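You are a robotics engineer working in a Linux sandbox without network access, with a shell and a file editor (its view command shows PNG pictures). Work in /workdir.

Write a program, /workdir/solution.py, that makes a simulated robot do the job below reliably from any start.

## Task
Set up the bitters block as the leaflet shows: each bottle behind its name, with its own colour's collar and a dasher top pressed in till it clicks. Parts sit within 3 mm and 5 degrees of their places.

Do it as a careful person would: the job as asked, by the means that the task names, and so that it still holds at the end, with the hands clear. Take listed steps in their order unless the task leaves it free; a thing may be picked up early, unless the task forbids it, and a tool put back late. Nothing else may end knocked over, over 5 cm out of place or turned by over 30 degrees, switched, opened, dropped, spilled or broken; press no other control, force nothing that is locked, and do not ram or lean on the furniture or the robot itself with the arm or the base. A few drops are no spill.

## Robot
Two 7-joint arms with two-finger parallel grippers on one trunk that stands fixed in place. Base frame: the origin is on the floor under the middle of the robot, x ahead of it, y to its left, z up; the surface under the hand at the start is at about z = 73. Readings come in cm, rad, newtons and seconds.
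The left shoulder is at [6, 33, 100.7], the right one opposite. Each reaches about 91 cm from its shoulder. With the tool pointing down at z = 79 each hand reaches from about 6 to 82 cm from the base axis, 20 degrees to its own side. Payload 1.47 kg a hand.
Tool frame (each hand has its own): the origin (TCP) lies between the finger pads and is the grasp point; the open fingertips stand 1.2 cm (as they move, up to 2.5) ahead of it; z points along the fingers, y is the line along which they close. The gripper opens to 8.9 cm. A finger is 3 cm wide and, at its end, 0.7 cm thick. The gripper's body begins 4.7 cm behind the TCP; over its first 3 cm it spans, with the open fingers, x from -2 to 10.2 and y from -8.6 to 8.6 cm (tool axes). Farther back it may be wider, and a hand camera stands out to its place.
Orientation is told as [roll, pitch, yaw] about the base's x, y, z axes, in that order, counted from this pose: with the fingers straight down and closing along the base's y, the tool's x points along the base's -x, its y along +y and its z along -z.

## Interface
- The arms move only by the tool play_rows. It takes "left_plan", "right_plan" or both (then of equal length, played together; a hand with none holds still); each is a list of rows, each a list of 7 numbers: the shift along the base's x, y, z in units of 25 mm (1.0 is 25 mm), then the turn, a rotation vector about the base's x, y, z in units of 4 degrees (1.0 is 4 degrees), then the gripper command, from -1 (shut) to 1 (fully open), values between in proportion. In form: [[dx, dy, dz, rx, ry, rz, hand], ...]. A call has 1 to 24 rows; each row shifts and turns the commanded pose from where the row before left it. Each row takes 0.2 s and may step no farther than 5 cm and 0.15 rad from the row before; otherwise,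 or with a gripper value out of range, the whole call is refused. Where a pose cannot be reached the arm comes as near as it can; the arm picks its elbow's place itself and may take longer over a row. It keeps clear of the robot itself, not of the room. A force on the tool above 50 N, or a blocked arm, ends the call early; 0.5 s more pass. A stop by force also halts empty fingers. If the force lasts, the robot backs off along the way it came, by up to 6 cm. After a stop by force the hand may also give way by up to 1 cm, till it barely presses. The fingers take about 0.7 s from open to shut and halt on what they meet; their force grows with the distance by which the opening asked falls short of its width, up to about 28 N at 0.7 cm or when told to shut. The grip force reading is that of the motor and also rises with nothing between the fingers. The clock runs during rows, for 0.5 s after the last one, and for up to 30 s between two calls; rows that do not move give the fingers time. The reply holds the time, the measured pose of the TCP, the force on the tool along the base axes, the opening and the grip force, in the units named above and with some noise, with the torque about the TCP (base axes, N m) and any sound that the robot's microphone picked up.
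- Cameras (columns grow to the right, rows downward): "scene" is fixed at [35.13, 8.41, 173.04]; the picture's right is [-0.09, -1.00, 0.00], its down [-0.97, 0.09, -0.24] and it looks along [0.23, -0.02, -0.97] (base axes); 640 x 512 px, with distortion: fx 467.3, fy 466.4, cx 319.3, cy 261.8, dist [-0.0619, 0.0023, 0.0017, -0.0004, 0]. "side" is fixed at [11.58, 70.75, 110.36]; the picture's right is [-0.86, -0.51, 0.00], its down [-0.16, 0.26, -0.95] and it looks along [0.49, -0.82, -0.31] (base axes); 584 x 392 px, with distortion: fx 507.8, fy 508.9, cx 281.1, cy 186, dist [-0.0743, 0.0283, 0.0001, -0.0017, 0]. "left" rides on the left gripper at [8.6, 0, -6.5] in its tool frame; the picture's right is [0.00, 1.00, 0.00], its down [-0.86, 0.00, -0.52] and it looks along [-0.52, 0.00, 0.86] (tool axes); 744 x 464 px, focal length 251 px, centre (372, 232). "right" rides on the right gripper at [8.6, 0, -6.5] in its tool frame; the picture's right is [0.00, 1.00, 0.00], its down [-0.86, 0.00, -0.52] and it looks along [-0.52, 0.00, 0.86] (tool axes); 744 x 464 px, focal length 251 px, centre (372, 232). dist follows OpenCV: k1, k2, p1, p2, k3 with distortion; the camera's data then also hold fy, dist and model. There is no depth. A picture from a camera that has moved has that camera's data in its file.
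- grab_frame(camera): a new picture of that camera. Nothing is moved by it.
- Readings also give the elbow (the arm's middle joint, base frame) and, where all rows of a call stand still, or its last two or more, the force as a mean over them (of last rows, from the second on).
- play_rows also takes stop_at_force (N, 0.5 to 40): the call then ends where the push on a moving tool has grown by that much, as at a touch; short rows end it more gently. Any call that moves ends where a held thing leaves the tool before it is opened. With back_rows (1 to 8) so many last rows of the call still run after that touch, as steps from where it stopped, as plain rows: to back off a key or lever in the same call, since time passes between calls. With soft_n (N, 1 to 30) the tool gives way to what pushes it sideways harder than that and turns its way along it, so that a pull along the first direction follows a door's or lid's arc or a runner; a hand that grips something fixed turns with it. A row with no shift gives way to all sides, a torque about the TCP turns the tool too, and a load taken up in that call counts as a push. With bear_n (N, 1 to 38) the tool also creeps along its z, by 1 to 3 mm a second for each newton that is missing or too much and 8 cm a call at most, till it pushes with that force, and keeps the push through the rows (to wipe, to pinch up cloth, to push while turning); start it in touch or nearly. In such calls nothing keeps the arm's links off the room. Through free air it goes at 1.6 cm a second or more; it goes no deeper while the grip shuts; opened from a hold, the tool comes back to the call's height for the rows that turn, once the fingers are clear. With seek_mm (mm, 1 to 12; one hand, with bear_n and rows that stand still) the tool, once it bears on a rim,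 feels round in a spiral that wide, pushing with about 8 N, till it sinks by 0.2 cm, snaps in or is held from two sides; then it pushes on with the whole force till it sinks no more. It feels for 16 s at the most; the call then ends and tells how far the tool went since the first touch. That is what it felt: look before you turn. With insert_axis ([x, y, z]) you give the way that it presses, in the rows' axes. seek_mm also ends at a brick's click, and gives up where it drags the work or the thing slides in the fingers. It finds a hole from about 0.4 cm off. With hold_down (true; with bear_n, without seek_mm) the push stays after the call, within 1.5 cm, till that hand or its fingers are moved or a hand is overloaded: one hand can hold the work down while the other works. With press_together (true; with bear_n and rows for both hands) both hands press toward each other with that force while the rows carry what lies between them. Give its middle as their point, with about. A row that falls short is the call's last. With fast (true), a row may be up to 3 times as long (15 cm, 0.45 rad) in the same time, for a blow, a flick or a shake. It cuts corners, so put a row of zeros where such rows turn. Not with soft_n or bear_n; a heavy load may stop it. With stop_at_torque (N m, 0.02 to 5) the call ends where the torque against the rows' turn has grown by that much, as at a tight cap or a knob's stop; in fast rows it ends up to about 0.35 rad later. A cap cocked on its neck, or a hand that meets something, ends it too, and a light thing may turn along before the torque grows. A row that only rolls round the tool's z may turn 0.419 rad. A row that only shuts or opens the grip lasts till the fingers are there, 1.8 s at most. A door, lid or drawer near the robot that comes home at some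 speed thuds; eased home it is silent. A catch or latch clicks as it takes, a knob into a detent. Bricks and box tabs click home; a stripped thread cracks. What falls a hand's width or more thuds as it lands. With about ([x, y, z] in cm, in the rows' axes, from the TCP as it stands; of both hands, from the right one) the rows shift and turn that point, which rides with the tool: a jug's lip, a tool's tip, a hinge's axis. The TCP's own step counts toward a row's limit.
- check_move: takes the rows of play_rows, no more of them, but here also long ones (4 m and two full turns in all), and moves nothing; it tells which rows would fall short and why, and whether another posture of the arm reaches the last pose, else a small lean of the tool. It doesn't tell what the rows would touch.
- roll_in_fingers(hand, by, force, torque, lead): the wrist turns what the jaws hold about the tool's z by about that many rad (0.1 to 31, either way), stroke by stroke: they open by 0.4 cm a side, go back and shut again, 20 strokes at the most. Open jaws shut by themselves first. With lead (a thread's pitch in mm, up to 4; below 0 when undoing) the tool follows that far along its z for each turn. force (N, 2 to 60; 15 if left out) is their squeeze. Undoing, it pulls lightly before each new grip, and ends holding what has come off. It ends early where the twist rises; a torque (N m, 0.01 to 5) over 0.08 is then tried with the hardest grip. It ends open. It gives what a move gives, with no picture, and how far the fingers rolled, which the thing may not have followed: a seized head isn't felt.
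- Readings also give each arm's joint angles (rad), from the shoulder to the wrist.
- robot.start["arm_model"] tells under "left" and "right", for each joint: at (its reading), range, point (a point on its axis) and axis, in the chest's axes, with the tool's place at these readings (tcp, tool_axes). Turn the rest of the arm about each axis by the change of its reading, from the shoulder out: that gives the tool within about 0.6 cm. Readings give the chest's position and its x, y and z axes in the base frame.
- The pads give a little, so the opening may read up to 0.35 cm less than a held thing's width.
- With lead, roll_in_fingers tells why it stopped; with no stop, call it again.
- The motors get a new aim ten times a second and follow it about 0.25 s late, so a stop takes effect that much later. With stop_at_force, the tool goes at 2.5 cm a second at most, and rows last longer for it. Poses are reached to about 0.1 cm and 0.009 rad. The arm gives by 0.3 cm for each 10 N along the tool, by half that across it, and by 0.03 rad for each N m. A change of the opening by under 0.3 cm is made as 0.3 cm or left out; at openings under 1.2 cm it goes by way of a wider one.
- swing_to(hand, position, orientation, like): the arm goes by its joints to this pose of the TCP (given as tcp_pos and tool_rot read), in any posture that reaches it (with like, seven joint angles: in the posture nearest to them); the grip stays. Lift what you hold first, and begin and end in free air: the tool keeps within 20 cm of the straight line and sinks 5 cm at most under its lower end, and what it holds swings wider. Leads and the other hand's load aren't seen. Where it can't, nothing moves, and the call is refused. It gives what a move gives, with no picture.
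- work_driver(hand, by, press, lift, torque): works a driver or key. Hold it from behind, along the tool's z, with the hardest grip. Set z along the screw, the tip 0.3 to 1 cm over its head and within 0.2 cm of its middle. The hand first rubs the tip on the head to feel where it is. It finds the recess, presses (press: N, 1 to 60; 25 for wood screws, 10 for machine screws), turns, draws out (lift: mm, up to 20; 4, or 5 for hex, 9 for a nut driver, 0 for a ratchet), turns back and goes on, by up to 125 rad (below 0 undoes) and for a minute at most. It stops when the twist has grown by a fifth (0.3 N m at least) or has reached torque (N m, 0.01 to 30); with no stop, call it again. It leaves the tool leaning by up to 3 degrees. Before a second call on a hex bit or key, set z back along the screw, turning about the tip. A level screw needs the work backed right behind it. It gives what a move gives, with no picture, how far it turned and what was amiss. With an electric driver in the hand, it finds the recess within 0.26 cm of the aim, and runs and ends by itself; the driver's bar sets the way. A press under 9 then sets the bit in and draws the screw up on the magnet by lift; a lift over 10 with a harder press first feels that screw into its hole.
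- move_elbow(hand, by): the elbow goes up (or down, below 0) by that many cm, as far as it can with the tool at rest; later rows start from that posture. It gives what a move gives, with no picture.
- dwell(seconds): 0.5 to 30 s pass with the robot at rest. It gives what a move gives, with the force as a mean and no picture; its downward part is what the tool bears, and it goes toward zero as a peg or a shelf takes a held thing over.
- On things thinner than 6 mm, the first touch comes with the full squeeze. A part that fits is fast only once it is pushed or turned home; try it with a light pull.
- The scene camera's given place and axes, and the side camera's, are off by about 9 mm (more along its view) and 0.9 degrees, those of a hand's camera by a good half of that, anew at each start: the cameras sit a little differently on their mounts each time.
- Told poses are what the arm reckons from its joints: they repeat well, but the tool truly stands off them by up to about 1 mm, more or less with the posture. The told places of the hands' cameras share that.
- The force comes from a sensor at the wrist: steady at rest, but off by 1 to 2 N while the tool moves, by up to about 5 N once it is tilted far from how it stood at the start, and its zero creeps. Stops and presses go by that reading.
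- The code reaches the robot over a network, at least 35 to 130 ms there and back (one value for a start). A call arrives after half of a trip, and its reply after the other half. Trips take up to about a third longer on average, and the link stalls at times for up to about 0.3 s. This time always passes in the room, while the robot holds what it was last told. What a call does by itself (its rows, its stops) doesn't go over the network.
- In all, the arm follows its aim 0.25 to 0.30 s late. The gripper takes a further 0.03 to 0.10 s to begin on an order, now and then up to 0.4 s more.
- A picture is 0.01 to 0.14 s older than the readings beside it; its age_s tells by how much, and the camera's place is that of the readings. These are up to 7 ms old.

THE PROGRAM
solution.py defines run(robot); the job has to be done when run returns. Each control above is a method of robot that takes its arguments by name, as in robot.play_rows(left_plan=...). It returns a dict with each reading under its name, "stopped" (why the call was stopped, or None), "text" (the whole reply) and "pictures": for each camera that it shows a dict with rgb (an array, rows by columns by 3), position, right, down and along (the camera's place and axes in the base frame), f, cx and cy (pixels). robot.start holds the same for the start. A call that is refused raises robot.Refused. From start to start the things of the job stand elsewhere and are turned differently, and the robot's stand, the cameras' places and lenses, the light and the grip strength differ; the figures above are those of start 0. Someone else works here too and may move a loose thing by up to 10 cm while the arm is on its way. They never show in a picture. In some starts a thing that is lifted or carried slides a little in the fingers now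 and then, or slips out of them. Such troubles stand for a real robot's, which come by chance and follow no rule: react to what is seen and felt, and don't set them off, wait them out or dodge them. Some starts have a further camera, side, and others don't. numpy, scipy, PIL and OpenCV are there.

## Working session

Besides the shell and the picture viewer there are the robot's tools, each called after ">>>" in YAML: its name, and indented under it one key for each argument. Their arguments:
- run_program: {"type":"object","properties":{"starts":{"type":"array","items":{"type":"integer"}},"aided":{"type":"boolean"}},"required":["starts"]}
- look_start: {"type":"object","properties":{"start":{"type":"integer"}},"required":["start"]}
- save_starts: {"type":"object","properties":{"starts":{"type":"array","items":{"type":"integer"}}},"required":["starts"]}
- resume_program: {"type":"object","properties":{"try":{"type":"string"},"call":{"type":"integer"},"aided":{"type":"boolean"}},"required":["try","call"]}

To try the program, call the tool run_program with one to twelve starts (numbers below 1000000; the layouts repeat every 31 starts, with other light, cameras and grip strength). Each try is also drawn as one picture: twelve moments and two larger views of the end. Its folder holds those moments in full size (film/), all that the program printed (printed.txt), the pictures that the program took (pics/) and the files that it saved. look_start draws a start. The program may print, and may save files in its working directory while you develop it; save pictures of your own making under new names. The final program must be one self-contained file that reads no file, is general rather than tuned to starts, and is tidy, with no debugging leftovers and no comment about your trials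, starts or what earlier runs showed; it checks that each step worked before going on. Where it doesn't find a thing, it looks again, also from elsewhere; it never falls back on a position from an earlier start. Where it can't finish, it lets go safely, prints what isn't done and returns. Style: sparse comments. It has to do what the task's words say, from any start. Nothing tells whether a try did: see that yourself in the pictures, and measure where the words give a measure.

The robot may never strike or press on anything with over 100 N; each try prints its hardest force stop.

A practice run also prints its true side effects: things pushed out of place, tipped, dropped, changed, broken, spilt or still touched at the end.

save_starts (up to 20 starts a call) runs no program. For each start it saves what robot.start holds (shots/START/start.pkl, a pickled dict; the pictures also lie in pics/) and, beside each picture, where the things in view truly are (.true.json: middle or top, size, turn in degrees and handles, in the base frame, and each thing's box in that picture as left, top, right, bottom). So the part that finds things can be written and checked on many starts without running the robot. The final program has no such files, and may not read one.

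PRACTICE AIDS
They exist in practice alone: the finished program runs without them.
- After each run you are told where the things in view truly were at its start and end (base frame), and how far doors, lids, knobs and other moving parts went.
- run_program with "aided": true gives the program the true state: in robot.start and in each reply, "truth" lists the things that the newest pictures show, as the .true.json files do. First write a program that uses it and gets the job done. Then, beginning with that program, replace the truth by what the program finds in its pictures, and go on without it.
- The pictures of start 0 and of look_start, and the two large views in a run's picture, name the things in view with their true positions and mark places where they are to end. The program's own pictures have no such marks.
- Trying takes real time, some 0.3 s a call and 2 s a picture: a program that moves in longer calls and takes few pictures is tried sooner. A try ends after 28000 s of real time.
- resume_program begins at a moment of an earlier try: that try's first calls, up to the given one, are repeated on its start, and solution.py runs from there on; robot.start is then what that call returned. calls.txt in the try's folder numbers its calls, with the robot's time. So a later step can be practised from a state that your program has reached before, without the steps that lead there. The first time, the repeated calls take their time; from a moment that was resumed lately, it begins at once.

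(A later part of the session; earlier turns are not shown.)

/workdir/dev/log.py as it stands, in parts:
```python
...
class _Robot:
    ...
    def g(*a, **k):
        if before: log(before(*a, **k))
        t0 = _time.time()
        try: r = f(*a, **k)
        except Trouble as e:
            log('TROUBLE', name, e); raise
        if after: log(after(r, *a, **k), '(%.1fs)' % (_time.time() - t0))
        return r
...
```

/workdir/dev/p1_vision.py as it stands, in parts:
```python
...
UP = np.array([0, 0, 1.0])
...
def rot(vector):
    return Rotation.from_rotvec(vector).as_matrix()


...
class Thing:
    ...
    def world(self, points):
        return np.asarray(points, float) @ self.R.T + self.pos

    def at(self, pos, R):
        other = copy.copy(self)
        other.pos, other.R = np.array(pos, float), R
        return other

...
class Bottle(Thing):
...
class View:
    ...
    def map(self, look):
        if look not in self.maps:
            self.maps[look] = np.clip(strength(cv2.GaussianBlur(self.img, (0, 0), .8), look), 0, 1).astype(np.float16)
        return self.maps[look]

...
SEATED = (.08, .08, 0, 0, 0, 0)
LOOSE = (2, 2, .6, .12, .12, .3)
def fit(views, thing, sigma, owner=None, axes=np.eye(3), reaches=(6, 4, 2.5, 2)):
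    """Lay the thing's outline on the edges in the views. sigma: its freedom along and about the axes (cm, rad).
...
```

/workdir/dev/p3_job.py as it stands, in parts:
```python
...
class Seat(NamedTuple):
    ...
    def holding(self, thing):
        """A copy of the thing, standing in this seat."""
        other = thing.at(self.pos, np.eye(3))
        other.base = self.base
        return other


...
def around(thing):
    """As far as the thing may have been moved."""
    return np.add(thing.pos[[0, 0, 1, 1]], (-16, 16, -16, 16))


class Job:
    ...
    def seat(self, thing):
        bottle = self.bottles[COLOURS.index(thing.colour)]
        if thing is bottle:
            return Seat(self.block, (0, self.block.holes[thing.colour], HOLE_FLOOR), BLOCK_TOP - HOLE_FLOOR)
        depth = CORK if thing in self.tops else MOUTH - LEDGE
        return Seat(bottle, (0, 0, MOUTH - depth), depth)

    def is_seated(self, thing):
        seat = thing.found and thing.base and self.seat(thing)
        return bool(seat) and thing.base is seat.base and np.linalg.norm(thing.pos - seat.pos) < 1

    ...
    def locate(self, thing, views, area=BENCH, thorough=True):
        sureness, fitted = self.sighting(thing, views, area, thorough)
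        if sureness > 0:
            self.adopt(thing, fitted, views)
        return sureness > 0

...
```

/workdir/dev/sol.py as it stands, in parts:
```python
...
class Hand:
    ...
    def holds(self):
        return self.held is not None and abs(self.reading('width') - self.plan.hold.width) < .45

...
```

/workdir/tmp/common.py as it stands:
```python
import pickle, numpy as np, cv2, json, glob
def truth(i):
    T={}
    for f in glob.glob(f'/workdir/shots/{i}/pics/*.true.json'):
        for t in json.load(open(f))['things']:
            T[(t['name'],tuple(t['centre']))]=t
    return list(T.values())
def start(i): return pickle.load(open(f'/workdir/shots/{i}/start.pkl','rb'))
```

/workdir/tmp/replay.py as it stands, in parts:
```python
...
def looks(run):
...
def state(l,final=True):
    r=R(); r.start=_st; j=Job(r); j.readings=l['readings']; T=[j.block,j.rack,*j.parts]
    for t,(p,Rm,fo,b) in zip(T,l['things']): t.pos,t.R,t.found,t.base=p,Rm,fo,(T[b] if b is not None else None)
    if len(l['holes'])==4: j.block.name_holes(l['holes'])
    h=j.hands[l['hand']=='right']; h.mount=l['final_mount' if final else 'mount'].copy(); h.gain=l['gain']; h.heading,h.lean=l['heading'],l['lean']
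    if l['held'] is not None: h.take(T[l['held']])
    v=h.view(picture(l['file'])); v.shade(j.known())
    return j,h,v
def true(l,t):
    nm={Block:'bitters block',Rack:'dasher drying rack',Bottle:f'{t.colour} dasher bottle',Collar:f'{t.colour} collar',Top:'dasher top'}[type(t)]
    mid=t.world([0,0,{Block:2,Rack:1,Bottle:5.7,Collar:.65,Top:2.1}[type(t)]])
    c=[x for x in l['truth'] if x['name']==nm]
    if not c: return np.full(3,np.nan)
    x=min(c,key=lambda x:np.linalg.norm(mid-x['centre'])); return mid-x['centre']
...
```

```bash
cd /workdir; sed -n 76,112p runs/015_start16/log.txt | cut -c1-230; grep -n "red bottle" runs/015_start16/log.txt | cut -c1-200 | sed -n 1,22p
```

```text
  68.7 SURVEY right [ 0.36  0.22 -1.08] [-0.24 -0.25 -0.31] (45.5s)
  68.7 PLAN red bottle to block tilt 0: 0.2 right w 2.04 heading 45 slant 20 (2.7s)
  68.7   #27 play r 14  [ 60.78 -31.81  90.83] F [ 0.1 -0.1 -0.2] w 4.16 j [ 0.2  0.2 -0.2  2.1  0.5  0.7 -1.2] 
  78.3   look k=10
  78.3  sight red bottle 0.45 [ 60.72 -31.93  73.  ] None q ([0.86, 0.83], 2) err [0.02 0.07 0.  ] tilt 0/0 (0.1s)
  78.3  sight red bottle 0.45 [ 60.72 -31.93  73.  ] None q ([0.83, 0.83], 2) err [0.02 0.07 0.  ] tilt 0/0 (0.0s)
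  78.3  sight blue bottle 0.46 [ 68.16 -28.4   73.  ] None q ([0.85, 0.84], 2) err [0.16 0.1  0.  ] tilt 0/0 (0.0s)
  78.3   #29 play r 2  [ 60.69 -31.96  88.36] F [ 0.1 -0.2 -0.3] w 4.16 j [ 0.1  0.2 -0.2  2.1  0.5  0.7 -1.2] 
  79.6   look k=11
  79.6  sight red bottle 0.40 [ 60.71 -31.94  73.  ] None q ([0.84, 0.78], 2) err [0.01 0.06 0.  ] tilt 0/0 (0.0s)
  79.6  sight red bottle 0.41 [ 60.71 -31.94  73.  ] None q ([0.84, 0.79], 2) err [0.01 0.06 0.  ] tilt 0/0 (0.0s)
  79.6  sight blue bottle 0.44 [ 68.14 -28.41  73.  ] None q ([0.85, 0.82], 2) err [0.14 0.09 0.  ] tilt 0/0 (0.0s)
  79.6   #31 play r 7 {'stop_at_force': 4} [ 60.73 -31.93  84.86] F [ 0.2  0.1 -0.3] w 4.16 j [ 0.1  0.3 -0.2  2.1  0.6  0.6 -1.3] 
  81.9   #32 play r 1  [ 60.73 -31.93  84.87] F [ 0.2  0.2 -0.1] w 2.0 j [ 0.1  0.3 -0.2  2.1  0.6  0.6 -1.3] 
  83.0  picked True [-4.08  0.03 11.15] (11.5s)
  83.0  way z [89, 90, 90, 90, 90, 90, 90, 90, 90] via [ 60.87 -14.01] lean 20 (1.5s)
  83.0   #33 play r 24  [61.01  2.64 90.32] F [ 0.  -0.1 -0.9] w 2.0 j [ 0.7  0.5 -0.1  1.7  0.2  0.6 -0.4] 
  89.2   #34 play r 3  [60.98  3.86 90.05] F [ 0.2  0.2 -1.2] w 2.0 j [ 0.7  0.5 -0.1  1.7  0.2  0.6 -0.4] 
  90.4   look k=12
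  90.4  in hand [-3.59  0.07 11.68] axis [ 0.26 -0.   -0.97] q ([0.8, 0.7, 0.7, 0.65], 12) err [ 0.15  0.1  -0.38] tilt 5/0 (0.1s)
  90.4  sight block 0.50 [62.82 -7.06 73.  ] None q ([0.88], 1) err [0.02 0.14 0.  ] tilt 0/0 (0.0s)
  90.4   #36 play r 2  [61.43  4.26 90.28] F [ 0.4  0.2 -0.9] w 2.0 j [ 0.7  0.5 -0.1  1.6  0.2  0.8 -0.3] 
  91.8   #37 play r 1  [61.29  4.26 90.25] F [ 0.3  0.2 -0.9] w 2.0 j [ 0.7  0.5 -0.1  1.6  0.2  0.8 -0.3] 
  92.7   #38 play r 15 {'stop_at_force': 6} [61.38  4.23 88.67] F [1.4 0.8 0.1] w 2.0 j [ 0.7  0.6 -0.1  1.6  0.2  0.7 -0.3] {'stopped': 'row 9 (right hand): touch'}
  95.2  lowered False [0.14 0.05 2.05] heading 45 lean 16 (3.9s)
  95.2   #39 play r 8 {'bear_n': 8, 'insert_axis': [-0.0, -0.0, -1.0]} [61.4   4.28 88.65] F [ 0.8 -0.1  7.1] w 2.0 j [ 0.7  0.6 -0.1  1.6  0.2  0.7 -0.3] 
  97.4   #40 play r 10 {'stop_at_force': 6} [61.52  4.41 88.57] F [1.3 0.6 0.2] w 2.0 j [ 0.7  0.6 -0.1  1.6  0.2  0.7 -0.3] {'stopped': 'row 4 (right hand): touch'}
  98.9  lowered False [0.43 0.32 1.95] heading 45 lean 17 (2.3s)
  98.9   #41 play r 8 {'bear_n': 8, 'insert_axis': [-0.0, -0.0, -1.0], 'seek_mm': 4} [61.7   4.93 87.34] F [-0.2  0.8  0.6] w 2.0 j [ 0.7  0.6 -0.1  1.6  0.2  0.7 -0.4] {'stopped': 'row 8 (right hand): it sank and bears again, or 
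 114.0   #42 play r 5 {'stop_at_force': 6} [61.7   4.91 87.33] F [0.1 0.4 0.2] w 2.0 j [ 0.7  0.6 -0.1  1.6  0.2  0.7 -0.4] {'stopped': 'row 3 (right hand): touch'}
 115.3  lowered True [0.6  0.69 0.71] heading 49 lean 16 (2.1s)
 115.3   #43 play r 1  [61.7   4.9  87.32] F [ 0.   0.1 -0.2] w 4.16 j [ 0.7  0.6 -0.1  1.6  0.2  0.7 -0.4] 
 116.4   #44 play r 2  [61.69  4.95 90.35] F [ 0.1  0.3 -0.4] w 4.16 j [ 0.6  0.6 -0.1  1.5  0.2  0.8 -0.4] 
 117.5   look k=13
 117.5  sight block 0.48 [62.76 -7.02 73.  ] None q ([0.86], 1) err [-0.04  0.18  0.  ] tilt 0/0 (0.0s)
 117.5  sight red bottle 0.01 [61.01  4.17 74.4 ] block q ([0.34], 1) err [-0.29 -0.13 -1.2 ] tilt 0/8 (0.0s)
 117.5 PLAN orange bottle to block tilt 0: 0.6 left w 2.04 heading 15 slant 20 (1.0s)
17:  31.1  sight red bottle 0.47 [ 60.43 -32.02  73.  ] None q ([0.88, 0.87, 0.85, 0.85], 8) err [-0.27 -0.02  0.  ] tilt 0/0 (1.1s)
27:  31.1  sight red bottle 0.51 [ 60.58 -32.07  73.  ] None q ([0.89, 0.89, 0.88, 0.88], 12) err [-0.12 -0.07  0.  ] tilt 0/0 (2.7s)
54:  68.7  sight red bottle 0.33 [ 60.73 -31.89  73.  ] None q ([0.74, 0.71], 2) err [0.03 0.11 0.  ] tilt 0/0 (0.3s)
64:  68.7  sight red bottle 0.39 [ 60.71 -31.86  73.  ] None q ([0.78, 0.77], 2) err [0.01 0.14 0.  ] tilt 0/0 (0.3s)
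77:  68.7 PLAN red bottle to block tilt 0: 0.2 right w 2.04 heading 45 slant 20 (2.7s)
80:  78.3  sight red bottle 0.45 [ 60.72 -31.93  73.  ] None q ([0.86, 0.83], 2) err [0.02 0.07 0.  ] tilt 0/0 (0.1s)
81:  78.3  sight red bottle 0.45 [ 60.72 -31.93  73.  ] None q ([0.83, 0.83], 2) err [0.02 0.07 0.  ] tilt 0/0 (0.0s)
85:  79.6  sight red bottle 0.40 [ 60.71 -31.94  73.  ] None q ([0.84, 0.78], 2) err [0.01 0.06 0.  ] tilt 0/0 (0.0s)
86:  79.6  sight red bottle 0.41 [ 60.71 -31.94  73.  ] None q ([0.84, 0.79], 2) err [0.01 0.06 0.  ] tilt 0/0 (0.0s)
111: 117.5  sight red bottle 0.01 [61.01  4.17 74.4 ] block q ([0.34], 1) err [-0.29 -0.13 -1.2 ] tilt 0/8 (0.0s)
205: 203.1 PLAN red collar to red bottle tilt 0: 0.4 right w 3.08 heading -15 slant 20 (1.2s)
230: 220.8  sight red bottle 0.36 [61.3   4.43 75.9 ] None q ([0.86, 0.36, 0.36, 0.31], 44) err [0.17 0.07 0.5 ] tilt 1/7 (1.3s)
235: 224.3  sight red bottle 0.38 [61.28  4.4  75.9 ] None q ([0.76, 0.74], 2) err [0.16 0.05 0.5 ] tilt 1/7 (0.0s)
246: 236.0  sight red bottle -0.01 [61.18  4.03 76.59] None q ([0.77, 0.67, 0.49, 0.45], 97)  (1.6s)
248: 236.0 PLAN red collar to red bottle tilt 0: 5.4 left w 3.08 heading -15 slant 14 (1.9s)
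253: 246.6  sight red bottle 0.39 [60.94  3.81 74.4 ] block q ([0.72, 0.39, 0.25], 3)  (0.0s)
256: 246.6 PLAN red collar to red bottle tilt 0: 2.0 left w 3.08 heading -0 slant 14 (1.0s)
274: 260.0  sight red bottle 0.28 [60.92  3.78 74.4 ] block q ([0.61], 1) err [-0.08 -0.02  0.  ] tilt 0/0 (0.0s)
282: 268.0  sight red bottle 0.31 [60.96  3.78 74.4 ] block q ([0.64], 1) err [-0.04 -0.02  0.  ] tilt 0/0 (0.0s)
283: 268.0  sight red collar 0.11 [60.98  3.66 83.  ] red bottle q ([0.61], 1) err [-0.02 -0.04  0.05] tilt 0/180 (0.0s)
372: 345.5 PLAN red top to red bottle tilt 0: 0.3 left w 2.48 heading -90 slant 20 (1.0s)
392: 363.3  sight red bottle 0.12 [60.97  3.75 74.4 ] block q ([0.45], 1) err [-0.03 -0.05  0.  ] tilt 0/0 (0.0s)
```

```bash
cd /workdir; grep -h "top" runs/01[0-5]_start*/log.txt | grep -o "tilt [0-9]*/[0-9]*" | cut -d/ -f2 | sort -n | uniq -c; grep -n "top" runs/013_start9/log.txt | grep -v "/0 " | cut -c1-200 | grep tilt | head
```

```text
    732 0
      3 20
     73 65
      5 66
      4 68
     11 69
323: 310.3 PLAN red top to red bottle tilt 0: 0.5 right w 2.48 heading 105 slant 26 (1.6s)
371: 371.9 PLAN orange top to orange bottle tilt 0: 0.5 right w 2.48 heading 105 slant 20 (1.2s)
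412: 410.7 PLAN green top to green bottle tilt 0: 0.5 right w 2.48 heading 105 slant 20 (1.5s)
454: 450.9 PLAN blue top to blue bottle tilt 0: 0.6 right w 2.48 heading -30 slant 20 (2.0s)
478: 475.7  sight blue top [ 56.53 -36.35  73.51] q ([0.53, 0.51, 0.45, 0.45], 16) err [-0.13  0.03 -0.07] tilt 67/65 (2.6s)
479: 475.7 PLAN blue top to blue bottle tilt 0: 1.7 right w 2.48 heading 50 slant 42 (0.5s)
483: 483.7  sight blue top [ 56.62 -36.32  73.51] q ([0.56], 1) err [-0.07  0.09 -0.07] tilt 67/65 (0.0s)
486: 485.8  sight blue top [ 56.73 -36.21  73.51] q ([0.39], 1) err [ 0.11  0.13 -0.07] tilt 67/65 (0.1s)
492: 490.9 PLAN blue top to blue bottle tilt 0: 1.6 right w 2.48 heading 48 slant 42 (0.5s)
495: 492.3  sight blue top [ 56.68 -36.32  73.51] q ([0.63], 1) err [-0.04  0.11 -0.07] tilt 67/65 (0.0s)
```

```bash
cd /workdir/tmp; cat > inhand.py <<'E'
from replay import *
from multiprocessing import Pool
def one(run):
    out=[]
    for l in looks(run)[10:]:
        if l['held'] is None or len(l['holes'])<4: continue
        j,h,v=state(l); t=h.held
        e0=true(l,t)
        if not np.linalg.norm(e0)<2: continue
        nm={Bottle:f'{t.colour} dasher bottle',Collar:f'{t.colour} collar',Top:'dasher top'}[type(t)]
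        mid=t.world([0,0,t.middle]); tt=min((x for x in l['truth'] if x['name']==nm),key=lambda x:np.linalg.norm(mid-x['centre']))['tilt']
        hold=t.holds[0]
        pivot=t.world([0,0,hold.lowest+.8]); F=[]
        for swing,freedom in ((0,.01),(0,.08),(.15,.08),(-.15,.08)):
            R=rot(h.R[:,1]*swing); G=[]
            for slide in (0,.35,.7):
                s=t.at(pivot+R@(t.pos-pivot)-UP*slide,R@t.R)
                f,q=fit([v],s,(.3,.08,.3,.015,freedom,0),t,h.R)
                G.append((q-slide/15,f))
            F.append(max(G,key=lambda g:g[0]))
        a=F[0]; b=max(F[1:],key=lambda g:g[0])
        out.append((type(t).__name__,run,l['k'],e0,t.tilt,tt,a[0],true(l,a[1]),b[0],true(l,b[1]),b[1].tilt))
    return out
if __name__=='__main__':
    runs=[r.split('/')[-2] for r in sorted(glob.glob('../runs/01[345]_*/looks.pkl'))]
    R=sum(Pool(2).map(one,runs),[])
    pickle.dump(R,open('inhand.pkl','wb'))
    for kind in ('Bottle','Collar','Top'):
        r=[x for x in R if x[0]==kind]
        print(kind,len(r),'nominal err',np.percentile([np.linalg.norm(x[3]) for x in r],[50,90,100]),'fit err',np.percentile([np.linalg.norm(x[7]) for x in r],[50,90,100]),'gain',np.percentile([x[8]-x[6] for x in r],[50,90,98,100]))
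        for x in r:
            if np.linalg.norm(x[3])>.33 or min(x[5],180-x[5])>2 or x[8]-x[6]>.09 or np.linalg.norm(x[7])>.33: print('  ',x[1],x[2],'e0',x[3],'tilt %.0f/%s'%x[4:6],'fixed %.2f'%x[6],x[7],'swung %.2f'%x[8],x[9],'%.0f'%x[10])
E
time python inhand.py
```

```text
Bottle 206 nominal err [0.1  0.21 1.37] fit err [0.14 0.38 1.48] gain [0.02 0.11 0.24 0.49]
   013_start0 14 e0 [-0.04 -0.01  0.  ] tilt 0/1 fixed 0.72 [ 0.05 -0.02  0.09] swung 0.90 [ 0.13  0.   -0.24] 4
   013_start0 18 e0 [ 0.03  0.   -0.03] tilt 0/0 fixed 0.68 [ 0.06 -0.01 -0.02] swung 0.79 [-0.53  0.17  0.09] 7
   013_start0 19 e0 [ 0.03  0.   -0.03] tilt 0/0 fixed 0.69 [ 0.21 -0.    0.14] swung 0.80 [ 0.21  0.01 -0.05] 2
   013_start18 18 e0 [0.11 0.02 0.04] tilt 0/0 fixed 0.87 [ 0.26 -0.16  0.48] swung 0.88 [ 0.2  -0.06  0.09] 2
   013_start18 19 e0 [0.01 0.02 0.04] tilt 0/0 fixed 0.90 [ 0.16 -0.15  0.43] swung 0.86 [ 0.11 -0.06  0.09] 2
   013_start18 22 e0 [0.08 0.04 0.39] tilt 0/0 fixed 0.82 [ 0.15 -0.01  0.15] swung 0.85 [ 0.27 -0.07  0.46] 1
   013_start18 23 e0 [0.05 0.06 0.37] tilt 0/1 fixed 0.93 [ 0.18 -0.01  0.27] swung 0.95 [ 0.25 -0.05  0.45] 1
   013_start18 24 e0 [0.05 0.06 0.37] tilt 0/1 fixed 0.98 [0.14 0.01 0.16] swung 0.98 [0.14 0.01 0.16] 0
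   013_start4 14 e0 [-0.1  -0.03 -0.06] tilt 0/0 fixed 0.64 [-0.01 -0.19  0.25] swung 0.88 [-0.14 -0.09 -0.38] 3
   013_start4 18 e0 [-0.12 -0.04 -0.06] tilt 1/0 fixed 0.76 [-0.17 -0.06 -0.02] swung 0.90 [-0.06 -0.12 -0.16] 3
   013_start4 19 e0 [-0.12 -0.04 -0.06] tilt 1/0 fixed 0.80 [-0.18 -0.05 -0.03] swung 0.90 [-0.07 -0.11 -0.18] 3
   013_start9 12 e0 [0.04 0.04 0.  ] tilt 0/0 fixed 0.74 [-0.23  0.13 -0.3 ] swung 0.82 [-0.55  0.3   0.14] 7
   013_start9 13 e0 [ 0.02 -0.06  0.01] tilt 0/0 fixed 0.78 [-0.25  0.05 -0.28] swung 0.81 [-0.   -0.12 -0.37] 4
   013_start9 22 e0 [-0.06  0.12  0.03] tilt 0/0 fixed 0.72 [-0.03  0.04  0.02] swung 0.84 [-0.01  0.01 -0.31] 3
   013_start9 23 e0 [-0.06  0.02  0.03] tilt 0/0 fixed 0.69 [-0.08 -0.   -0.12] swung 0.83 [-0.1   0.   -0.61] 4
   014_start1 18 e0 [-0.03 -0.02  0.03] tilt 0/1 fixed 0.71 [ 0.05 -0.04  0.16] swung 0.91 [-0.03 -0.04 -0.57] 4
   014_start1 19 e0 [-0.03 -0.02  0.03] tilt 0/1 fixed 0.76 [-0.01 -0.03  0.07] swung 0.94 [ 0.07 -0.02 -0.25] 3
   014_start1 28 e0 [0.06 0.08 0.6 ] tilt 0/1 fixed 1.00 [ 0.08 -0.02  0.31] swung 1.00 [ 0.17 -0.04  0.57] 1
   014_start1 29 e0 [0.06 0.08 0.6 ] tilt 0/1 fixed 1.00 [ 0.11 -0.01  0.3 ] swung 0.98 [ 0.2  -0.03  0.57] 1
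   014_start10 13 e0 [ 0.1  -0.1  -0.01] tilt 0/1 fixed 0.66 [ 0.34 -0.11  0.07] swung 0.67 [ 0.19 -0.14  0.  ] 2
   014_start10 14 e0 [ 0.1  -0.1  -0.01] tilt 0/1 fixed 0.66 [ 0.35 -0.11  0.09] swung 0.72 [-0.14  0.05 -0.67] 8
   014_start10 18 e0 [-0.01 -0.07 -0.04] tilt 0/1 fixed 0.89 [ 0.29 -0.18  0.39] swung 0.91 [ 0.19 -0.16  0.02] 1
   014_start10 19 e0 [-0.01 -0.07 -0.04] tilt 0/1 fixed 0.86 [ 0.29 -0.18  0.38] swung 0.88 [ 0.18 -0.16 -0.  ] 2
   014_start3 14 e0 [-0.08 -0.02 -0.04] tilt 0/0 fixed 0.66 [-0.04 -0.04 -0.06] swung 0.92 [ 0.1   0.03 -0.03] 2
   014_start3 18 e0 [ 0.04 -0.06 -0.05] tilt 0/0 fixed 0.76 [-0.08 -0.05 -0.11] swung 0.88 [ 0.06 -0.2  -0.2 ] 4
   014_start3 19 e0 [-0.06 -0.06 -0.05] tilt 0/0 fixed 0.77 [-0.15 -0.08 -0.08] swung 0.89 [-0.03 -0.22 -0.22] 4
   014_start5 13 e0 [0.03 0.02 0.02] tilt 0/0 fixed 0.83 [0.19 0.25 0.42] swung 0.91 [0.1  0.17 0.01] 2
   014_start5 14 e0 [0.03 0.02 0.02] tilt 0/0 fixed 0.71 [0.17 0.24 0.39] swung 0.87 [ 0.09  0.17 -0.  ] 2
   014_start6 16 e0 [ 0.04 -0.35  0.11] tilt 0/4 fixed 0.42 [ 0.11 -0.37  0.08] swung 0.91 [ 0.03 -0.06  0.2 ] 5
   014_start6 17 e0 [ 0.02 -0.39  0.05] tilt 1/4 fixed 0.47 [ 0.12 -0.7   0.35] swung 0.85 [-0.1   0.18 -0.2 ] 5
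   014_start6 18 e0 [ 0.02 -0.39  0.05] tilt 1/4 fixed 0.45 [ 0.1  -0.67  0.33] swung 0.87 [-0.11  0.18 -0.2 ] 5
   014_start7 18 e0 [-0.95  0.83 -0.06] tilt 0/1 fixed 0.65 [-1.32  0.65 -0.1 ] swung 0.65 [-1.3   0.63 -0.03] 2
   014_start7 19 e0 [-1.24  0.21 -0.02] tilt 0/1 fixed 0.84 [-1.35 -0.12  0.08] swung 0.83 [-1.39 -0.1  -0.02] 2
   014_start7 20 e0 [-1.26  0.29  0.  ] tilt 0/1 fixed 0.74 [-1.45 -0.01 -0.07] swung 0.72 [-1.43 -0.01  0.06] 2
   014_start7 21 e0 [-1.26  0.19  0.  ] tilt 0/1 fixed 0.85 [-1.33 -0.15  0.09] swung 0.85 [-1.35 -0.16 -0.01] 2
   014_start7 25 e0 [-1.35  0.24 -0.04] tilt 0/2 fixed 0.93 [-1.37 -0.13 -0.02] swung 0.91 [-1.36 -0.13  0.03] 2
   014_start7 26 e0 [-1.32  0.22 -0.09] tilt 0/2 fixed 0.91 [-1.36 -0.13 -0.09] swung 0.91 [-1.33 -0.13  0.  ] 2
   014_start7 27 e0 [-1.32  0.22 -0.09] tilt 0/2 fixed 0.91 [-1.35 -0.13 -0.07] swung 0.91 [-1.33 -0.13  0.  ] 2
   014_start8 13 e0 [-0.12 -0.    0.01] tilt 0/0 fixed 0.66 [ 0.01 -0.04  0.13] swung 0.88 [0.1  0.03 0.07] 2
   014_start8 14 e0 [-0.12 -0.1   0.01] tilt 0/0 fixed 0.71 [-0.17 -0.15 -0.14] swung 0.88 [ 0.09 -0.06  0.07] 2
   015_start0 18 e0 [0.03 0.09 0.03] tilt 0/0 fixed 0.88 [0.29 0.02 0.33] swung 0.93 [0.2  0.05 0.02] 2
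   015_start12 12 e0 [-0.   -0.06 -0.02] tilt 0/1 fixed 0.70 [ 0.1  -0.01  0.18] swung 0.83 [-0.54 -0.18  0.07] 6
   015_start12 16 e0 [0.05 0.06 0.03] tilt 0/0 fixed 0.68 [0.06 0.01 0.16] swung 0.78 [-0.39  0.41  0.13] 6
   015_start13 16 e0 [-0.01 -0.04  0.02] tilt 0/0 fixed 0.73 [-0.03 -0.04  0.04] swung 0.94 [ 0.15 -0.16  0.02] 3
   015_start14 12 e0 [-0.   -0.02 -0.02] tilt 0/1 fixed 0.70 [-0.2  -0.16 -0.58] swung 0.78 [-0.32 -0.32  0.09] 6
   015_start16 12 e0 [ 0.03  0.02 -0.02] tilt 0/0 fixed 0.62 [-0.12 -0.1  -0.26] swung 0.78 [ 0.15  0.1  -0.38] 5
   015_start16 16 e0 [-0.08 -0.    0.04] tilt 0/1 fixed 0.69 [-0.02  0.02  0.08] swung 0.80 [ 0.09 -0.13 -0.06] 3
   015_start19 12 e0 [-0.01 -0.05  0.  ] tilt 0/0 fixed 0.68 [-0.03 -0.02 -0.02] swung 0.79 [-0.66 -0.19  0.1 ] 8
   015_start19 16 e0 [0.01 0.05 0.4 ] tilt 1/2 fixed 0.73 [ 0.41 -0.13  0.72] swung 0.71 [ 0.28 -0.1   0.39] 2
Collar 167 nominal err [0.09 0.16 0.27] fit err [0.11 0.18 0.92] gain [0.01 0.13 0.15 0.39]
   013_start18 40 e0 [0.13 0.03 0.08] tilt 0/0 fixed 0.78 [0.13 0.03 0.09] swung 0.90 [0.12 0.03 0.07] 2
   013_start18 41 e0 [0.13 0.03 0.08] tilt 0/0 fixed 0.80 [0.13 0.03 0.08] swung 0.91 [0.12 0.04 0.07] 2
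   014_start1 40 e0 [ 0.05  0.03 -0.01] tilt 0/0 fixed 0.76 [-0.03 -0.09 -0.16] swung 0.90 [-0.06 -0.1  -0.21] 4
   014_start1 41 e0 [ 0.05  0.03 -0.01] tilt 0/0 fixed 0.76 [-0.04 -0.08 -0.16] swung 0.90 [-0.06 -0.09 -0.2 ] 3
   014_start1 44 e0 [-0.03  0.01 -0.07] tilt 0/0 fixed 0.78 [ 0.   -0.03 -0.1 ] swung 0.92 [-0.04 -0.06 -0.18] 3
   014_start1 45 e0 [-0.03  0.01 -0.07] tilt 0/0 fixed 0.76 [-0.   -0.01 -0.11] swung 0.90 [-0.04 -0.05 -0.19] 3
   014_start11 36 e0 [ 0.02  0.01 -0.03] tilt 0/0 fixed 0.86 [ 0.07 -0.06 -0.  ] swung 0.97 [ 0.04 -0.08 -0.05] 3
   014_start11 37 e0 [ 0.02  0.01 -0.03] tilt 0/0 fixed 0.86 [ 0.08 -0.03  0.02] swung 0.98 [ 0.05 -0.05 -0.03] 3
   014_start11 41 e0 [ 0.11 -0.09  0.02] tilt 1/0 fixed 0.72 [ 0.14 -0.08 -0.08] swung 0.83 [ 0.14 -0.07 -0.05] 2
   014_start11 44 e0 [-0.01 -0.05 -0.07] tilt 0/0 fixed 0.71 [ 0.07 -0.09 -0.05] swung 0.84 [ 0.07 -0.09 -0.04] 2
   014_start11 45 e0 [-0.01 -0.05 -0.07] tilt 0/0 fixed 0.72 [ 0.09 -0.09 -0.03] swung 0.84 [ 0.08 -0.1  -0.04] 3
   014_start3 40 e0 [-0.03  0.01 -0.06] tilt 0/0 fixed 0.80 [-0.1  -0.03 -0.03] swung 0.95 [-0.12 -0.01 -0.07] 2
   014_start3 41 e0 [-0.03  0.01 -0.06] tilt 0/0 fixed 0.78 [-0.09 -0.04  0.02] swung 0.94 [-0.12 -0.02 -0.03] 2
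   014_start5 45 e0 [-0.02 -0.04  0.05] tilt 0/0 fixed 0.80 [-0.07  0.02  0.05] swung 0.92 [-0.1   0.02  0.01] 3
   014_start6 36 e0 [-0.02 -0.03 -0.01] tilt 0/0 fixed 0.83 [ 0.02 -0.14 -0.06] swung 0.95 [-0.   -0.15 -0.11] 2
   014_start6 37 e0 [-0.02 -0.03 -0.11] tilt 0/0 fixed 0.85 [ 0.08 -0.16 -0.12] swung 0.95 [ 0.06 -0.16 -0.16] 2
   014_start6 44 e0 [-0.03 -0.08 -0.01] tilt 1/1 fixed 0.79 [-0.01 -0.17 -0.13] swung 0.93 [-0.02 -0.18 -0.16] 3
   014_start6 45 e0 [-0.03 -0.08 -0.01] tilt 1/1 fixed 0.78 [-0.01 -0.16 -0.13] swung 0.94 [-0.02 -0.18 -0.16] 3
   014_start6 48 e0 [ 0.07  0.   -0.01] tilt 0/0 fixed 0.79 [ 0.07 -0.18 -0.09] swung 0.93 [ 0.05 -0.2  -0.14] 3
   014_start6 49 e0 [ 0.07  0.   -0.01] tilt 0/0 fixed 0.79 [ 0.06 -0.17 -0.09] swung 0.93 [ 0.05 -0.18 -0.11] 3
   014_start7 47 e0 [ 0.02  0.01 -0.07] tilt 0/1 fixed 0.83 [-0.05 -0.    0.04] swung 0.97 [-0.07 -0.   -0.  ] 3
   014_start7 48 e0 [ 0.02  0.01 -0.07] tilt 0/1 fixed 0.81 [-0.05 -0.    0.04] swung 0.96 [-0.08 -0.   -0.01] 3
   014_start7 53 e0 [ 0.02 -0.14 -0.  ] tilt 0/2 fixed 0.83 [-0.01 -0.03 -0.06] swung 0.95 [-0.01 -0.05 -0.1 ] 3
   014_start7 54 e0 [ 0.02 -0.14  0.1 ] tilt 0/2 fixed 0.83 [-0.01 -0.03  0.04] swung 0.94 [-0.01 -0.05  0.  ] 3
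   014_start7 55 e0 [-0.09  0.04  0.03] tilt 0/1 fixed 0.88 [-0.09  0.02  0.02] swung 0.97 [-0.09  0.01  0.01] 1
   014_start8 40 e0 [-0.15 -0.04  0.08] tilt 0/0 fixed 0.80 [-0.07 -0.1   0.08] swung 0.89 [-0.09 -0.11  0.04] 3
   014_start8 41 e0 [-0.15 -0.04  0.08] tilt 0/0 fixed 0.79 [-0.08 -0.09  0.07] swung 0.90 [-0.09 -0.1   0.05] 2
   015_start12 43 e0 [ 0.05 -0.01 -0.01] tilt 0/0 fixed 0.77 [-0.03 -0.02 -0.02] swung 0.92 [-0.04  0.   -0.06] 3
   015_start14 36 e0 [-0.06  0.08 -0.05] tilt 0/0 fixed 0.79 [-0.06  0.05  0.07] swung 0.95 [-0.09  0.07  0.03] 2
   015_start16 42 e0 [-0.19 -0.15 -0.12] tilt 0/14 fixed 0.39 [-0.3  -0.09 -0.86] swung 0.78 [-0.08 -0.08 -0.17] 13
   015_start18 38 e0 [0.01 0.04 0.09] tilt 0/0 fixed 0.78 [0.08 0.01 0.06] swung 0.89 [0.06 0.02 0.04] 2
   015_start5 39 e0 [-0.06 -0.04  0.01] tilt 0/0 fixed 0.76 [0.   0.01 0.04] swung 0.89 [-0.01  0.    0.03] 2
Top 218 nominal err [0.11 0.23 0.48] fit err [0.13 0.25 0.49] gain [0.01 0.06 0.22 0.39]
   013_start0 70 e0 [ 0.08  0.03 -0.09] tilt 0/3 fixed 0.69 [0.08 0.06 0.25] swung 0.75 [0.14 0.08 0.13] 7
   013_start0 71 e0 [ 0.08  0.03 -0.09] tilt 0/3 fixed 0.68 [0.07 0.05 0.23] swung 0.72 [0.08 0.05 0.19] 3
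   013_start18 66 e0 [-0.05 -0.11 -0.12] tilt 67/65 fixed 0.17 [-0.09 -0.05 -0.37] swung 0.56 [-0.03 -0.14 -0.17] 78
   015_start0 84 e0 [-0.16 -0.01  0.12] tilt 1/4 fixed 0.77 [-0.01  0.03  0.19] swung 0.81 [-0.02  0.04  0.24] 5
   015_start0 85 e0 [-0.02  0.07  0.16] tilt 0/6 fixed 0.82 [ 0.15 -0.08  0.06] swung 0.85 [ 0.14 -0.06  0.09] 6
   015_start0 91 e0 [-0.02 -0.04 -0.  ] tilt 0/4 fixed 0.60 [-0.   -0.07  0.07] swung 0.70 [-0.02 -0.08  0.04] 5
   015_start0 92 e0 [-0.06 -0.09  0.08] tilt 1/5 fixed 0.64 [ 0.04 -0.07  0.15] swung 0.79 [ 0.02 -0.05  0.12] 4
   015_start0 97 e0 [-0.03  0.13 -0.01] tilt 0/5 fixed 0.62 [0.07 0.05 0.06] swung 0.74 [0.03 0.07 0.02] 7
   015_start0 98 e0 [0.13 0.09 0.1 ] tilt 0/5 fixed 0.56 [0.09 0.09 0.11] swung 0.68 [0.04 0.11 0.05] 7
   015_start0 99 e0 [0.07 0.07 0.11] tilt 0/6 fixed 0.55 [0.04 0.08 0.07] swung 0.76 [0.06 0.1  0.13] 8
   015_start0 105 e0 [-0.01  0.04 -0.04] tilt 0/3 fixed 0.55 [0.03 0.07 0.11] swung 0.66 [0.07 0.11 0.06] 5
   015_start0 106 e0 [0.02 0.1  0.03] tilt 0/6 fixed 0.46 [0.09 0.06 0.04] swung 0.68 [ 0.05  0.12 -0.05] 7
   015_start13 93 e0 [ 0.09 -0.01 -0.05] tilt 0/1 fixed 0.62 [ 0.09 -0.05 -0.23] swung 0.79 [ 0.09 -0.15 -0.27] 11
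   015_start13 100 e0 [ 0.21 -0.06 -0.26] tilt 0/10 fixed 0.69 [ 0.18 -0.09 -0.24] swung 0.71 [ 0.18 -0.08 -0.19] 3
   015_start13 101 e0 [ 0.19 -0.07 -0.26] tilt 0/10 fixed 0.57 [0.12 0.08 0.31] swung 0.55 [0.13 0.08 0.36] 2
   015_start13 199 e0 [-0.13 -0.05 -0.36] tilt 0/3 fixed 0.70 [ 0.06 -0.07 -0.38] swung 0.69 [ 0.06 -0.07 -0.41] 1
   015_start13 200 e0 [-0.04 -0.13 -0.32] tilt 0/3 fixed 0.63 [-0.01 -0.02 -0.38] swung 0.63 [-0.01 -0.03 -0.37] 1
   015_start13 209 e0 [ 0.03  0.05 -0.48] tilt 0/2 fixed 0.67 [ 0.09 -0.02 -0.46] swung 0.66 [ 0.09 -0.01 -0.45] 1
   015_start13 220 e0 [-0.05 -0.01  0.11] tilt 0/3 fixed 0.85 [ 0.07 -0.02  0.22] swung 0.81 [ 0.07 -0.02  0.2 ] 0
   015_start14 64 e0 [-0.04 -0.15 -0.15] tilt 0/2 fixed 0.74 [-0.06 -0.19 -0.29] swung 0.76 [-0.07 -0.2  -0.32] 0
   015_start14 65 e0 [ 0.05 -0.16 -0.24] tilt 0/4 fixed 0.63 [ 0.11 -0.03 -0.07] swung 0.67 [ 0.06 -0.01 -0.1 ] 8
   015_start14 71 e0 [ 0.    0.13 -0.02] tilt 0/2 fixed 0.62 [ 0.    0.11 -0.02] swung 0.75 [ 0.    0.12 -0.04] 3
   015_start14 84 e0 [ 0.15 -0.01  0.05] tilt 0/2 fixed 0.60 [ 0.02 -0.05 -0.34] swung 0.64 [ 0.03 -0.04 -0.29] 4
   015_start14 85 e0 [ 0.02 -0.08 -0.38] tilt 1/4 fixed 0.41 [ 0.05  0.08 -0.01] swung 0.66 [0.03 0.1  0.  ] 7
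   015_start14 90 e0 [-0.05 -0.   -0.25] tilt 0/3 fixed 0.59 [-0.01  0.   -0.2 ] swung 0.64 [-0.03  0.01 -0.21] 3
   015_start14 91 e0 [ 0.04 -0.05 -0.21] tilt 0/6 fixed 0.63 [ 0.1  -0.05 -0.35] swung 0.69 [ 0.11  0.03 -0.29] 8
   015_start14 92 e0 [ 0.09 -0.07 -0.37] tilt 0/6 fixed 0.56 [ 0.06 -0.11 -0.48] swung 0.63 [ 0.05 -0.12 -0.48] 5
   015_start14 102 e0 [-0.11 -0.16 -0.1 ] tilt 0/8 fixed 0.61 [-0.06 -0.08 -0.09] swung 0.75 [-0.08 -0.12 -0.05] 7
   015_start14 130 e0 [-0.03  0.06  0.05] tilt 0/0 fixed 0.60 [-0.07  0.06  0.1 ] swung 0.73 [-0.05  0.13 -0.01] 9
   015_start14 131 e0 [-0.01 -0.04  0.1 ] tilt 0/7 fixed 0.47 [-0.05 -0.03 -0.04] swung 0.69 [-0.08  0.15 -0.18] 6
   015_start14 132 e0 [-0.15 -0.1  -0.3 ] tilt 0/13 fixed 0.58 [-0.17 -0.03 -0.36] swung 0.59 [-0.17 -0.03 -0.33] 1
   015_start14 133 e0 [-0.11 -0.08 -0.34] tilt 0/13 fixed 0.59 [-0.11 -0.15 -0.4 ] swung 0.60 [ 0.04 -0.12 -0.1 ] 13
   015_start14 137 e0 [ 0.15  0.13 -0.44] tilt 0/21 fixed 0.37 [ 0.18  0.22 -0.23] swung 0.43 [ 0.13  0.17 -0.2 ] 12
   015_start14 138 e0 [-0.2  -0.06 -0.25] tilt 0/21 fixed 0.50 [-0.01 -0.    0.22] swung 0.54 [-0.04  0.02  0.12] 7
   015_start14 139 e0 [0.06 0.01 0.14] tilt 1/19 fixed 0.37 [-0.06  0.11 -0.01] swung 0.40 [-0.09  0.15 -0.07] 4
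   015_start14 140 e0 [ 0.02  0.21 -0.08] tilt 1/19 fixed 0.31 [0.01 0.13 0.  ] swung 0.31 [-0.01  0.25 -0.25] 11
   015_start14 144 e0 [ 0.04 -0.02  0.01] tilt 0/0 fixed 0.65 [-0.05  0.01  0.13] swung 0.74 [-0.04  0.05  0.19] 6
   015_start14 163 e0 [ 0.01 -0.05  0.23] tilt 0/0 fixed 0.59 [-0.01  0.09 -0.38] swung 0.63 [-0.07  0.01  0.33] 7
   015_start14 169 e0 [ 0.11 -0.12 -0.05] tilt 1/5 fixed 0.73 [-0.02 -0.04 -0.13] swung 0.81 [-0.02 -0.04 -0.12] 5
   015_start14 170 e0 [-0.   -0.16 -0.16] tilt 1/6 fixed 0.60 [ 0.08 -0.2  -0.34] swung 0.83 [ 0.08 -0.16 -0.24] 5
   015_start16 68 e0 [ 0.02 -0.03 -0.08] tilt 1/1 fixed 0.51 [-0.06 -0.04 -0.13] swung 0.69 [-0.06  0.02 -0.16] 9
   015_start18 64 e0 [0.09 0.02 0.05] tilt 3/4 fixed 0.62 [ 0.04  0.01 -0.  ] swung 0.67 [ 0.03  0.03 -0.03] 4
   015_start18 74 e0 [ 0.09  0.03 -0.02] tilt 2/3 fixed 0.67 [0.09 0.02 0.04] swung 0.70 [0.08 0.04 0.01] 4
   015_start18 75 e0 [-0.    0.04  0.08] tilt 2/3 fixed 0.62 [0.02 0.04 0.04] swung 0.62 [0.01 0.04 0.04] 2
   015_start19 62 e0 [-0.04 -0.05 -0.06] tilt 0/0 fixed 0.62 [-0.06 -0.09  0.04] swung 0.76 [-0.12  0.04 -0.24] 10
   015_start9 67 e0 [0.16 0.02 0.28] tilt 2/7 fixed 0.62 [0.09 0.03 0.11] swung 0.76 [0.05 0.04 0.11] 8
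real	0m42.384s
user	1m16.471s
sys	0m0.592s
```

```bash
cd /workdir/tmp; cat > inhand2.py <<'E'
from replay import *
from multiprocessing import Pool
def one(run):
    out=[]
    for l in looks(run)[10:]:
        if l['held'] is None or len(l['holes'])<4: continue
        j,h,v=state(l); t=h.held
        if not isinstance(t,Bottle): continue
        e0=true(l,t)
        if not np.linalg.norm(e0)<1 or t.tilt>1.5: continue
        whole=list(t.whole); o={'nominal':(0,e0)}
        pivot=t.world([0,0,9.8])
        for name,parts in (('whole',whole),('mouth',Bottle.upper[1:]),('both',whole+Bottle.upper[1:])):
            t.whole=parts
            for mode,sig,axes in (('xz',(.3,.08,.3,.015,.01,0),h.R),('z',(0,0,.3,0,0,0),np.eye(3)),('swing',(.3,.08,.3,.015,.08,0),h.R)):
                G=[]
                for slide in (0,.35,.7):
                    f,q=fit([v],t.at(t.pos-UP*slide,t.R),sig,t,axes); G.append((q-slide/15,f))
                q,f=max(G,key=lambda g:g[0]); o[name+' '+mode]=(q,true(l,f)-(f.R[:,2]-UP)*5.7*(1,1,0))
        out.append((run,l['k'],o))
    return out
if __name__=='__main__':
    runs=[r.split('/')[-2] for r in sorted(glob.glob('../runs/01[345]_*/looks.pkl')) if '014_start7' not in r]
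    R=sum(Pool(2).map(one,runs),[])
    print(len(R))
    for k in R[0][2]:
        print(f'{k:12}','q',np.percentile([r[2][k][0] for r in R],[0,10,50]),'xy',np.percentile([np.linalg.norm(r[2][k][1][:2]) for r in R],[50,90,98,100]),'z',np.percentile([r[2][k][1][2] for r in R],[0,10,50,90,100]))
    for k in ('whole','both'): print(np.percentile([r[2][k+' swing'][0]-r[2][k+' z'][0] for r in R],[50,90,98,100]))
E
time python inhand2.py
```

```text
192
nominal      q [0. 0. 0.] xy [0.08 0.18 0.23 0.39] z [-0.18 -0.06 -0.01  0.04  0.6 ]
whole xz     q [0.42 0.7  0.88] xy [0.11 0.25 0.41 0.73] z [-0.58 -0.1   0.02  0.16  0.72]
whole z      q [0.3  0.49 0.71] xy [0.1  0.18 0.25 0.39] z [-0.53 -0.11 -0.    0.09  0.24]
whole swing  q [0.51 0.71 0.89] xy [0.11 0.25 0.43 0.74] z [-0.68 -0.08  0.07  0.19  0.57]
mouth xz     q [0.28 0.38 0.52] xy [0.14 0.27 0.35 0.4 ] z [-0.47 -0.29 -0.18 -0.08  0.3 ]
mouth z      q [0.15 0.27 0.35] xy [0.1  0.18 0.25 0.39] z [-1.19 -0.08  0.02  0.14  0.59]
mouth swing  q [0.28 0.38 0.52] xy [0.1  0.19 0.27 0.38] z [-0.83 -0.26 -0.16 -0.06  0.29]
both xz      q [0.39 0.5  0.61] xy [0.11 0.24 0.39 0.44] z [-0.45 -0.24 -0.13 -0.    0.44]
both z       q [0.27 0.36 0.46] xy [0.1  0.18 0.25 0.39] z [-0.21 -0.08  0.01  0.11  0.56]
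both swing   q [0.43 0.52 0.62] xy [0.11 0.26 0.42 0.75] z [-0.49 -0.27 -0.15 -0.04  0.26]
[0.16 0.35 0.54 0.62]
[0.14 0.26 0.36 0.48]
real	0m38.434s
user	1m14.107s
sys	0m0.394s
```

```bash
cd /workdir/tmp; cat > post.py <<'E'
from replay import *
from multiprocessing import Pool
def one(run):
    out=[]; prev=None
    for l in looks(run)[10:70]:
        was=prev; prev=l['held']
        if was is None or l['held'] is not None or len(l['holes'])<4: continue
        j,h,v=state(l); t=[j.block,j.rack,*j.parts][was]
        if not j.is_seated(t) or np.linalg.norm((t.pos-v.tool_pos)[:2])>5: continue
        chain=[t]
        while chain[0].base: chain.insert(0,chain[0].base)
        for c in chain[:-1]: j.locate(c,[v],around(c))
        s=j.seat(t).holding(t)
        a,qa=fit([v],s,SEATED,t); G=[]
        for dz in (0,.8):
            G.append(fit([v],s.at(s.pos+UP*dz,s.R),LOOSE,t))
        b,qb=max(G,key=lambda g:g[1])
        out.append((type(t).__name__,run,l['k'],true(l,s),qa,qb,(b.world([0,0,t.middle])-s.world([0,0,t.middle])),b.tilt))
    return out
if __name__=='__main__':
    runs=[r.split('/')[-2] for r in sorted(glob.glob('../runs/015_*/looks.pkl'))]
    R=sum(Pool(2).map(one,runs),[])
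    for kind in ('Bottle','Collar','Top'):
        r=[x for x in R if x[0]==kind]; g=[x for x in r if np.linalg.norm(x[3])<.4]
        P=lambda f:np.percentile([f(x) for x in g],[0,10,50,90,100])
        print(kind,len(g),'qa',P(lambda x:x[4]),'gain',P(lambda x:x[5]-x[4]),'dz',P(lambda x:x[6][2]),'tilt',P(lambda x:x[7]))
        for x in r:
            if np.linalg.norm(x[3])>=.4: print('  ',x[1:4],'%.2f %.2f'%x[4:6],x[6],'%.0f'%x[7])
E
time python post.py
```

```text
Bottle 47 qa [0.43 0.58 0.64 0.7  0.76] gain [-0.07 -0.02  0.04  0.09  0.12] dz [-1.15  0.11  0.34  0.52  0.54] tilt [0.03 0.24 0.64 1.53 3.36]
   ('015_start16', 13, array([-0.37, -0.37, -1.2 ])) 0.34 0.42 [0.57 0.69 1.47] 2
Collar 48 qa [0.59 0.62 0.82 0.91 0.95] gain [-0.03 -0.    0.03  0.13  0.26] dz [-0.26  0.07  0.22  0.33  0.38] tilt [ 0.18  0.73  1.83  5.44 11.67]
Top 28 qa [0.47 0.54 0.64 0.69 0.71] gain [-0.13 -0.06  0.02  0.13  0.28] dz [-1.19 -0.97 -0.45  0.15  0.66] tilt [ 0.46  2.32  6.44 10.51 18.12]
real	0m7.302s
user	0m12.965s
sys	0m0.184s
```

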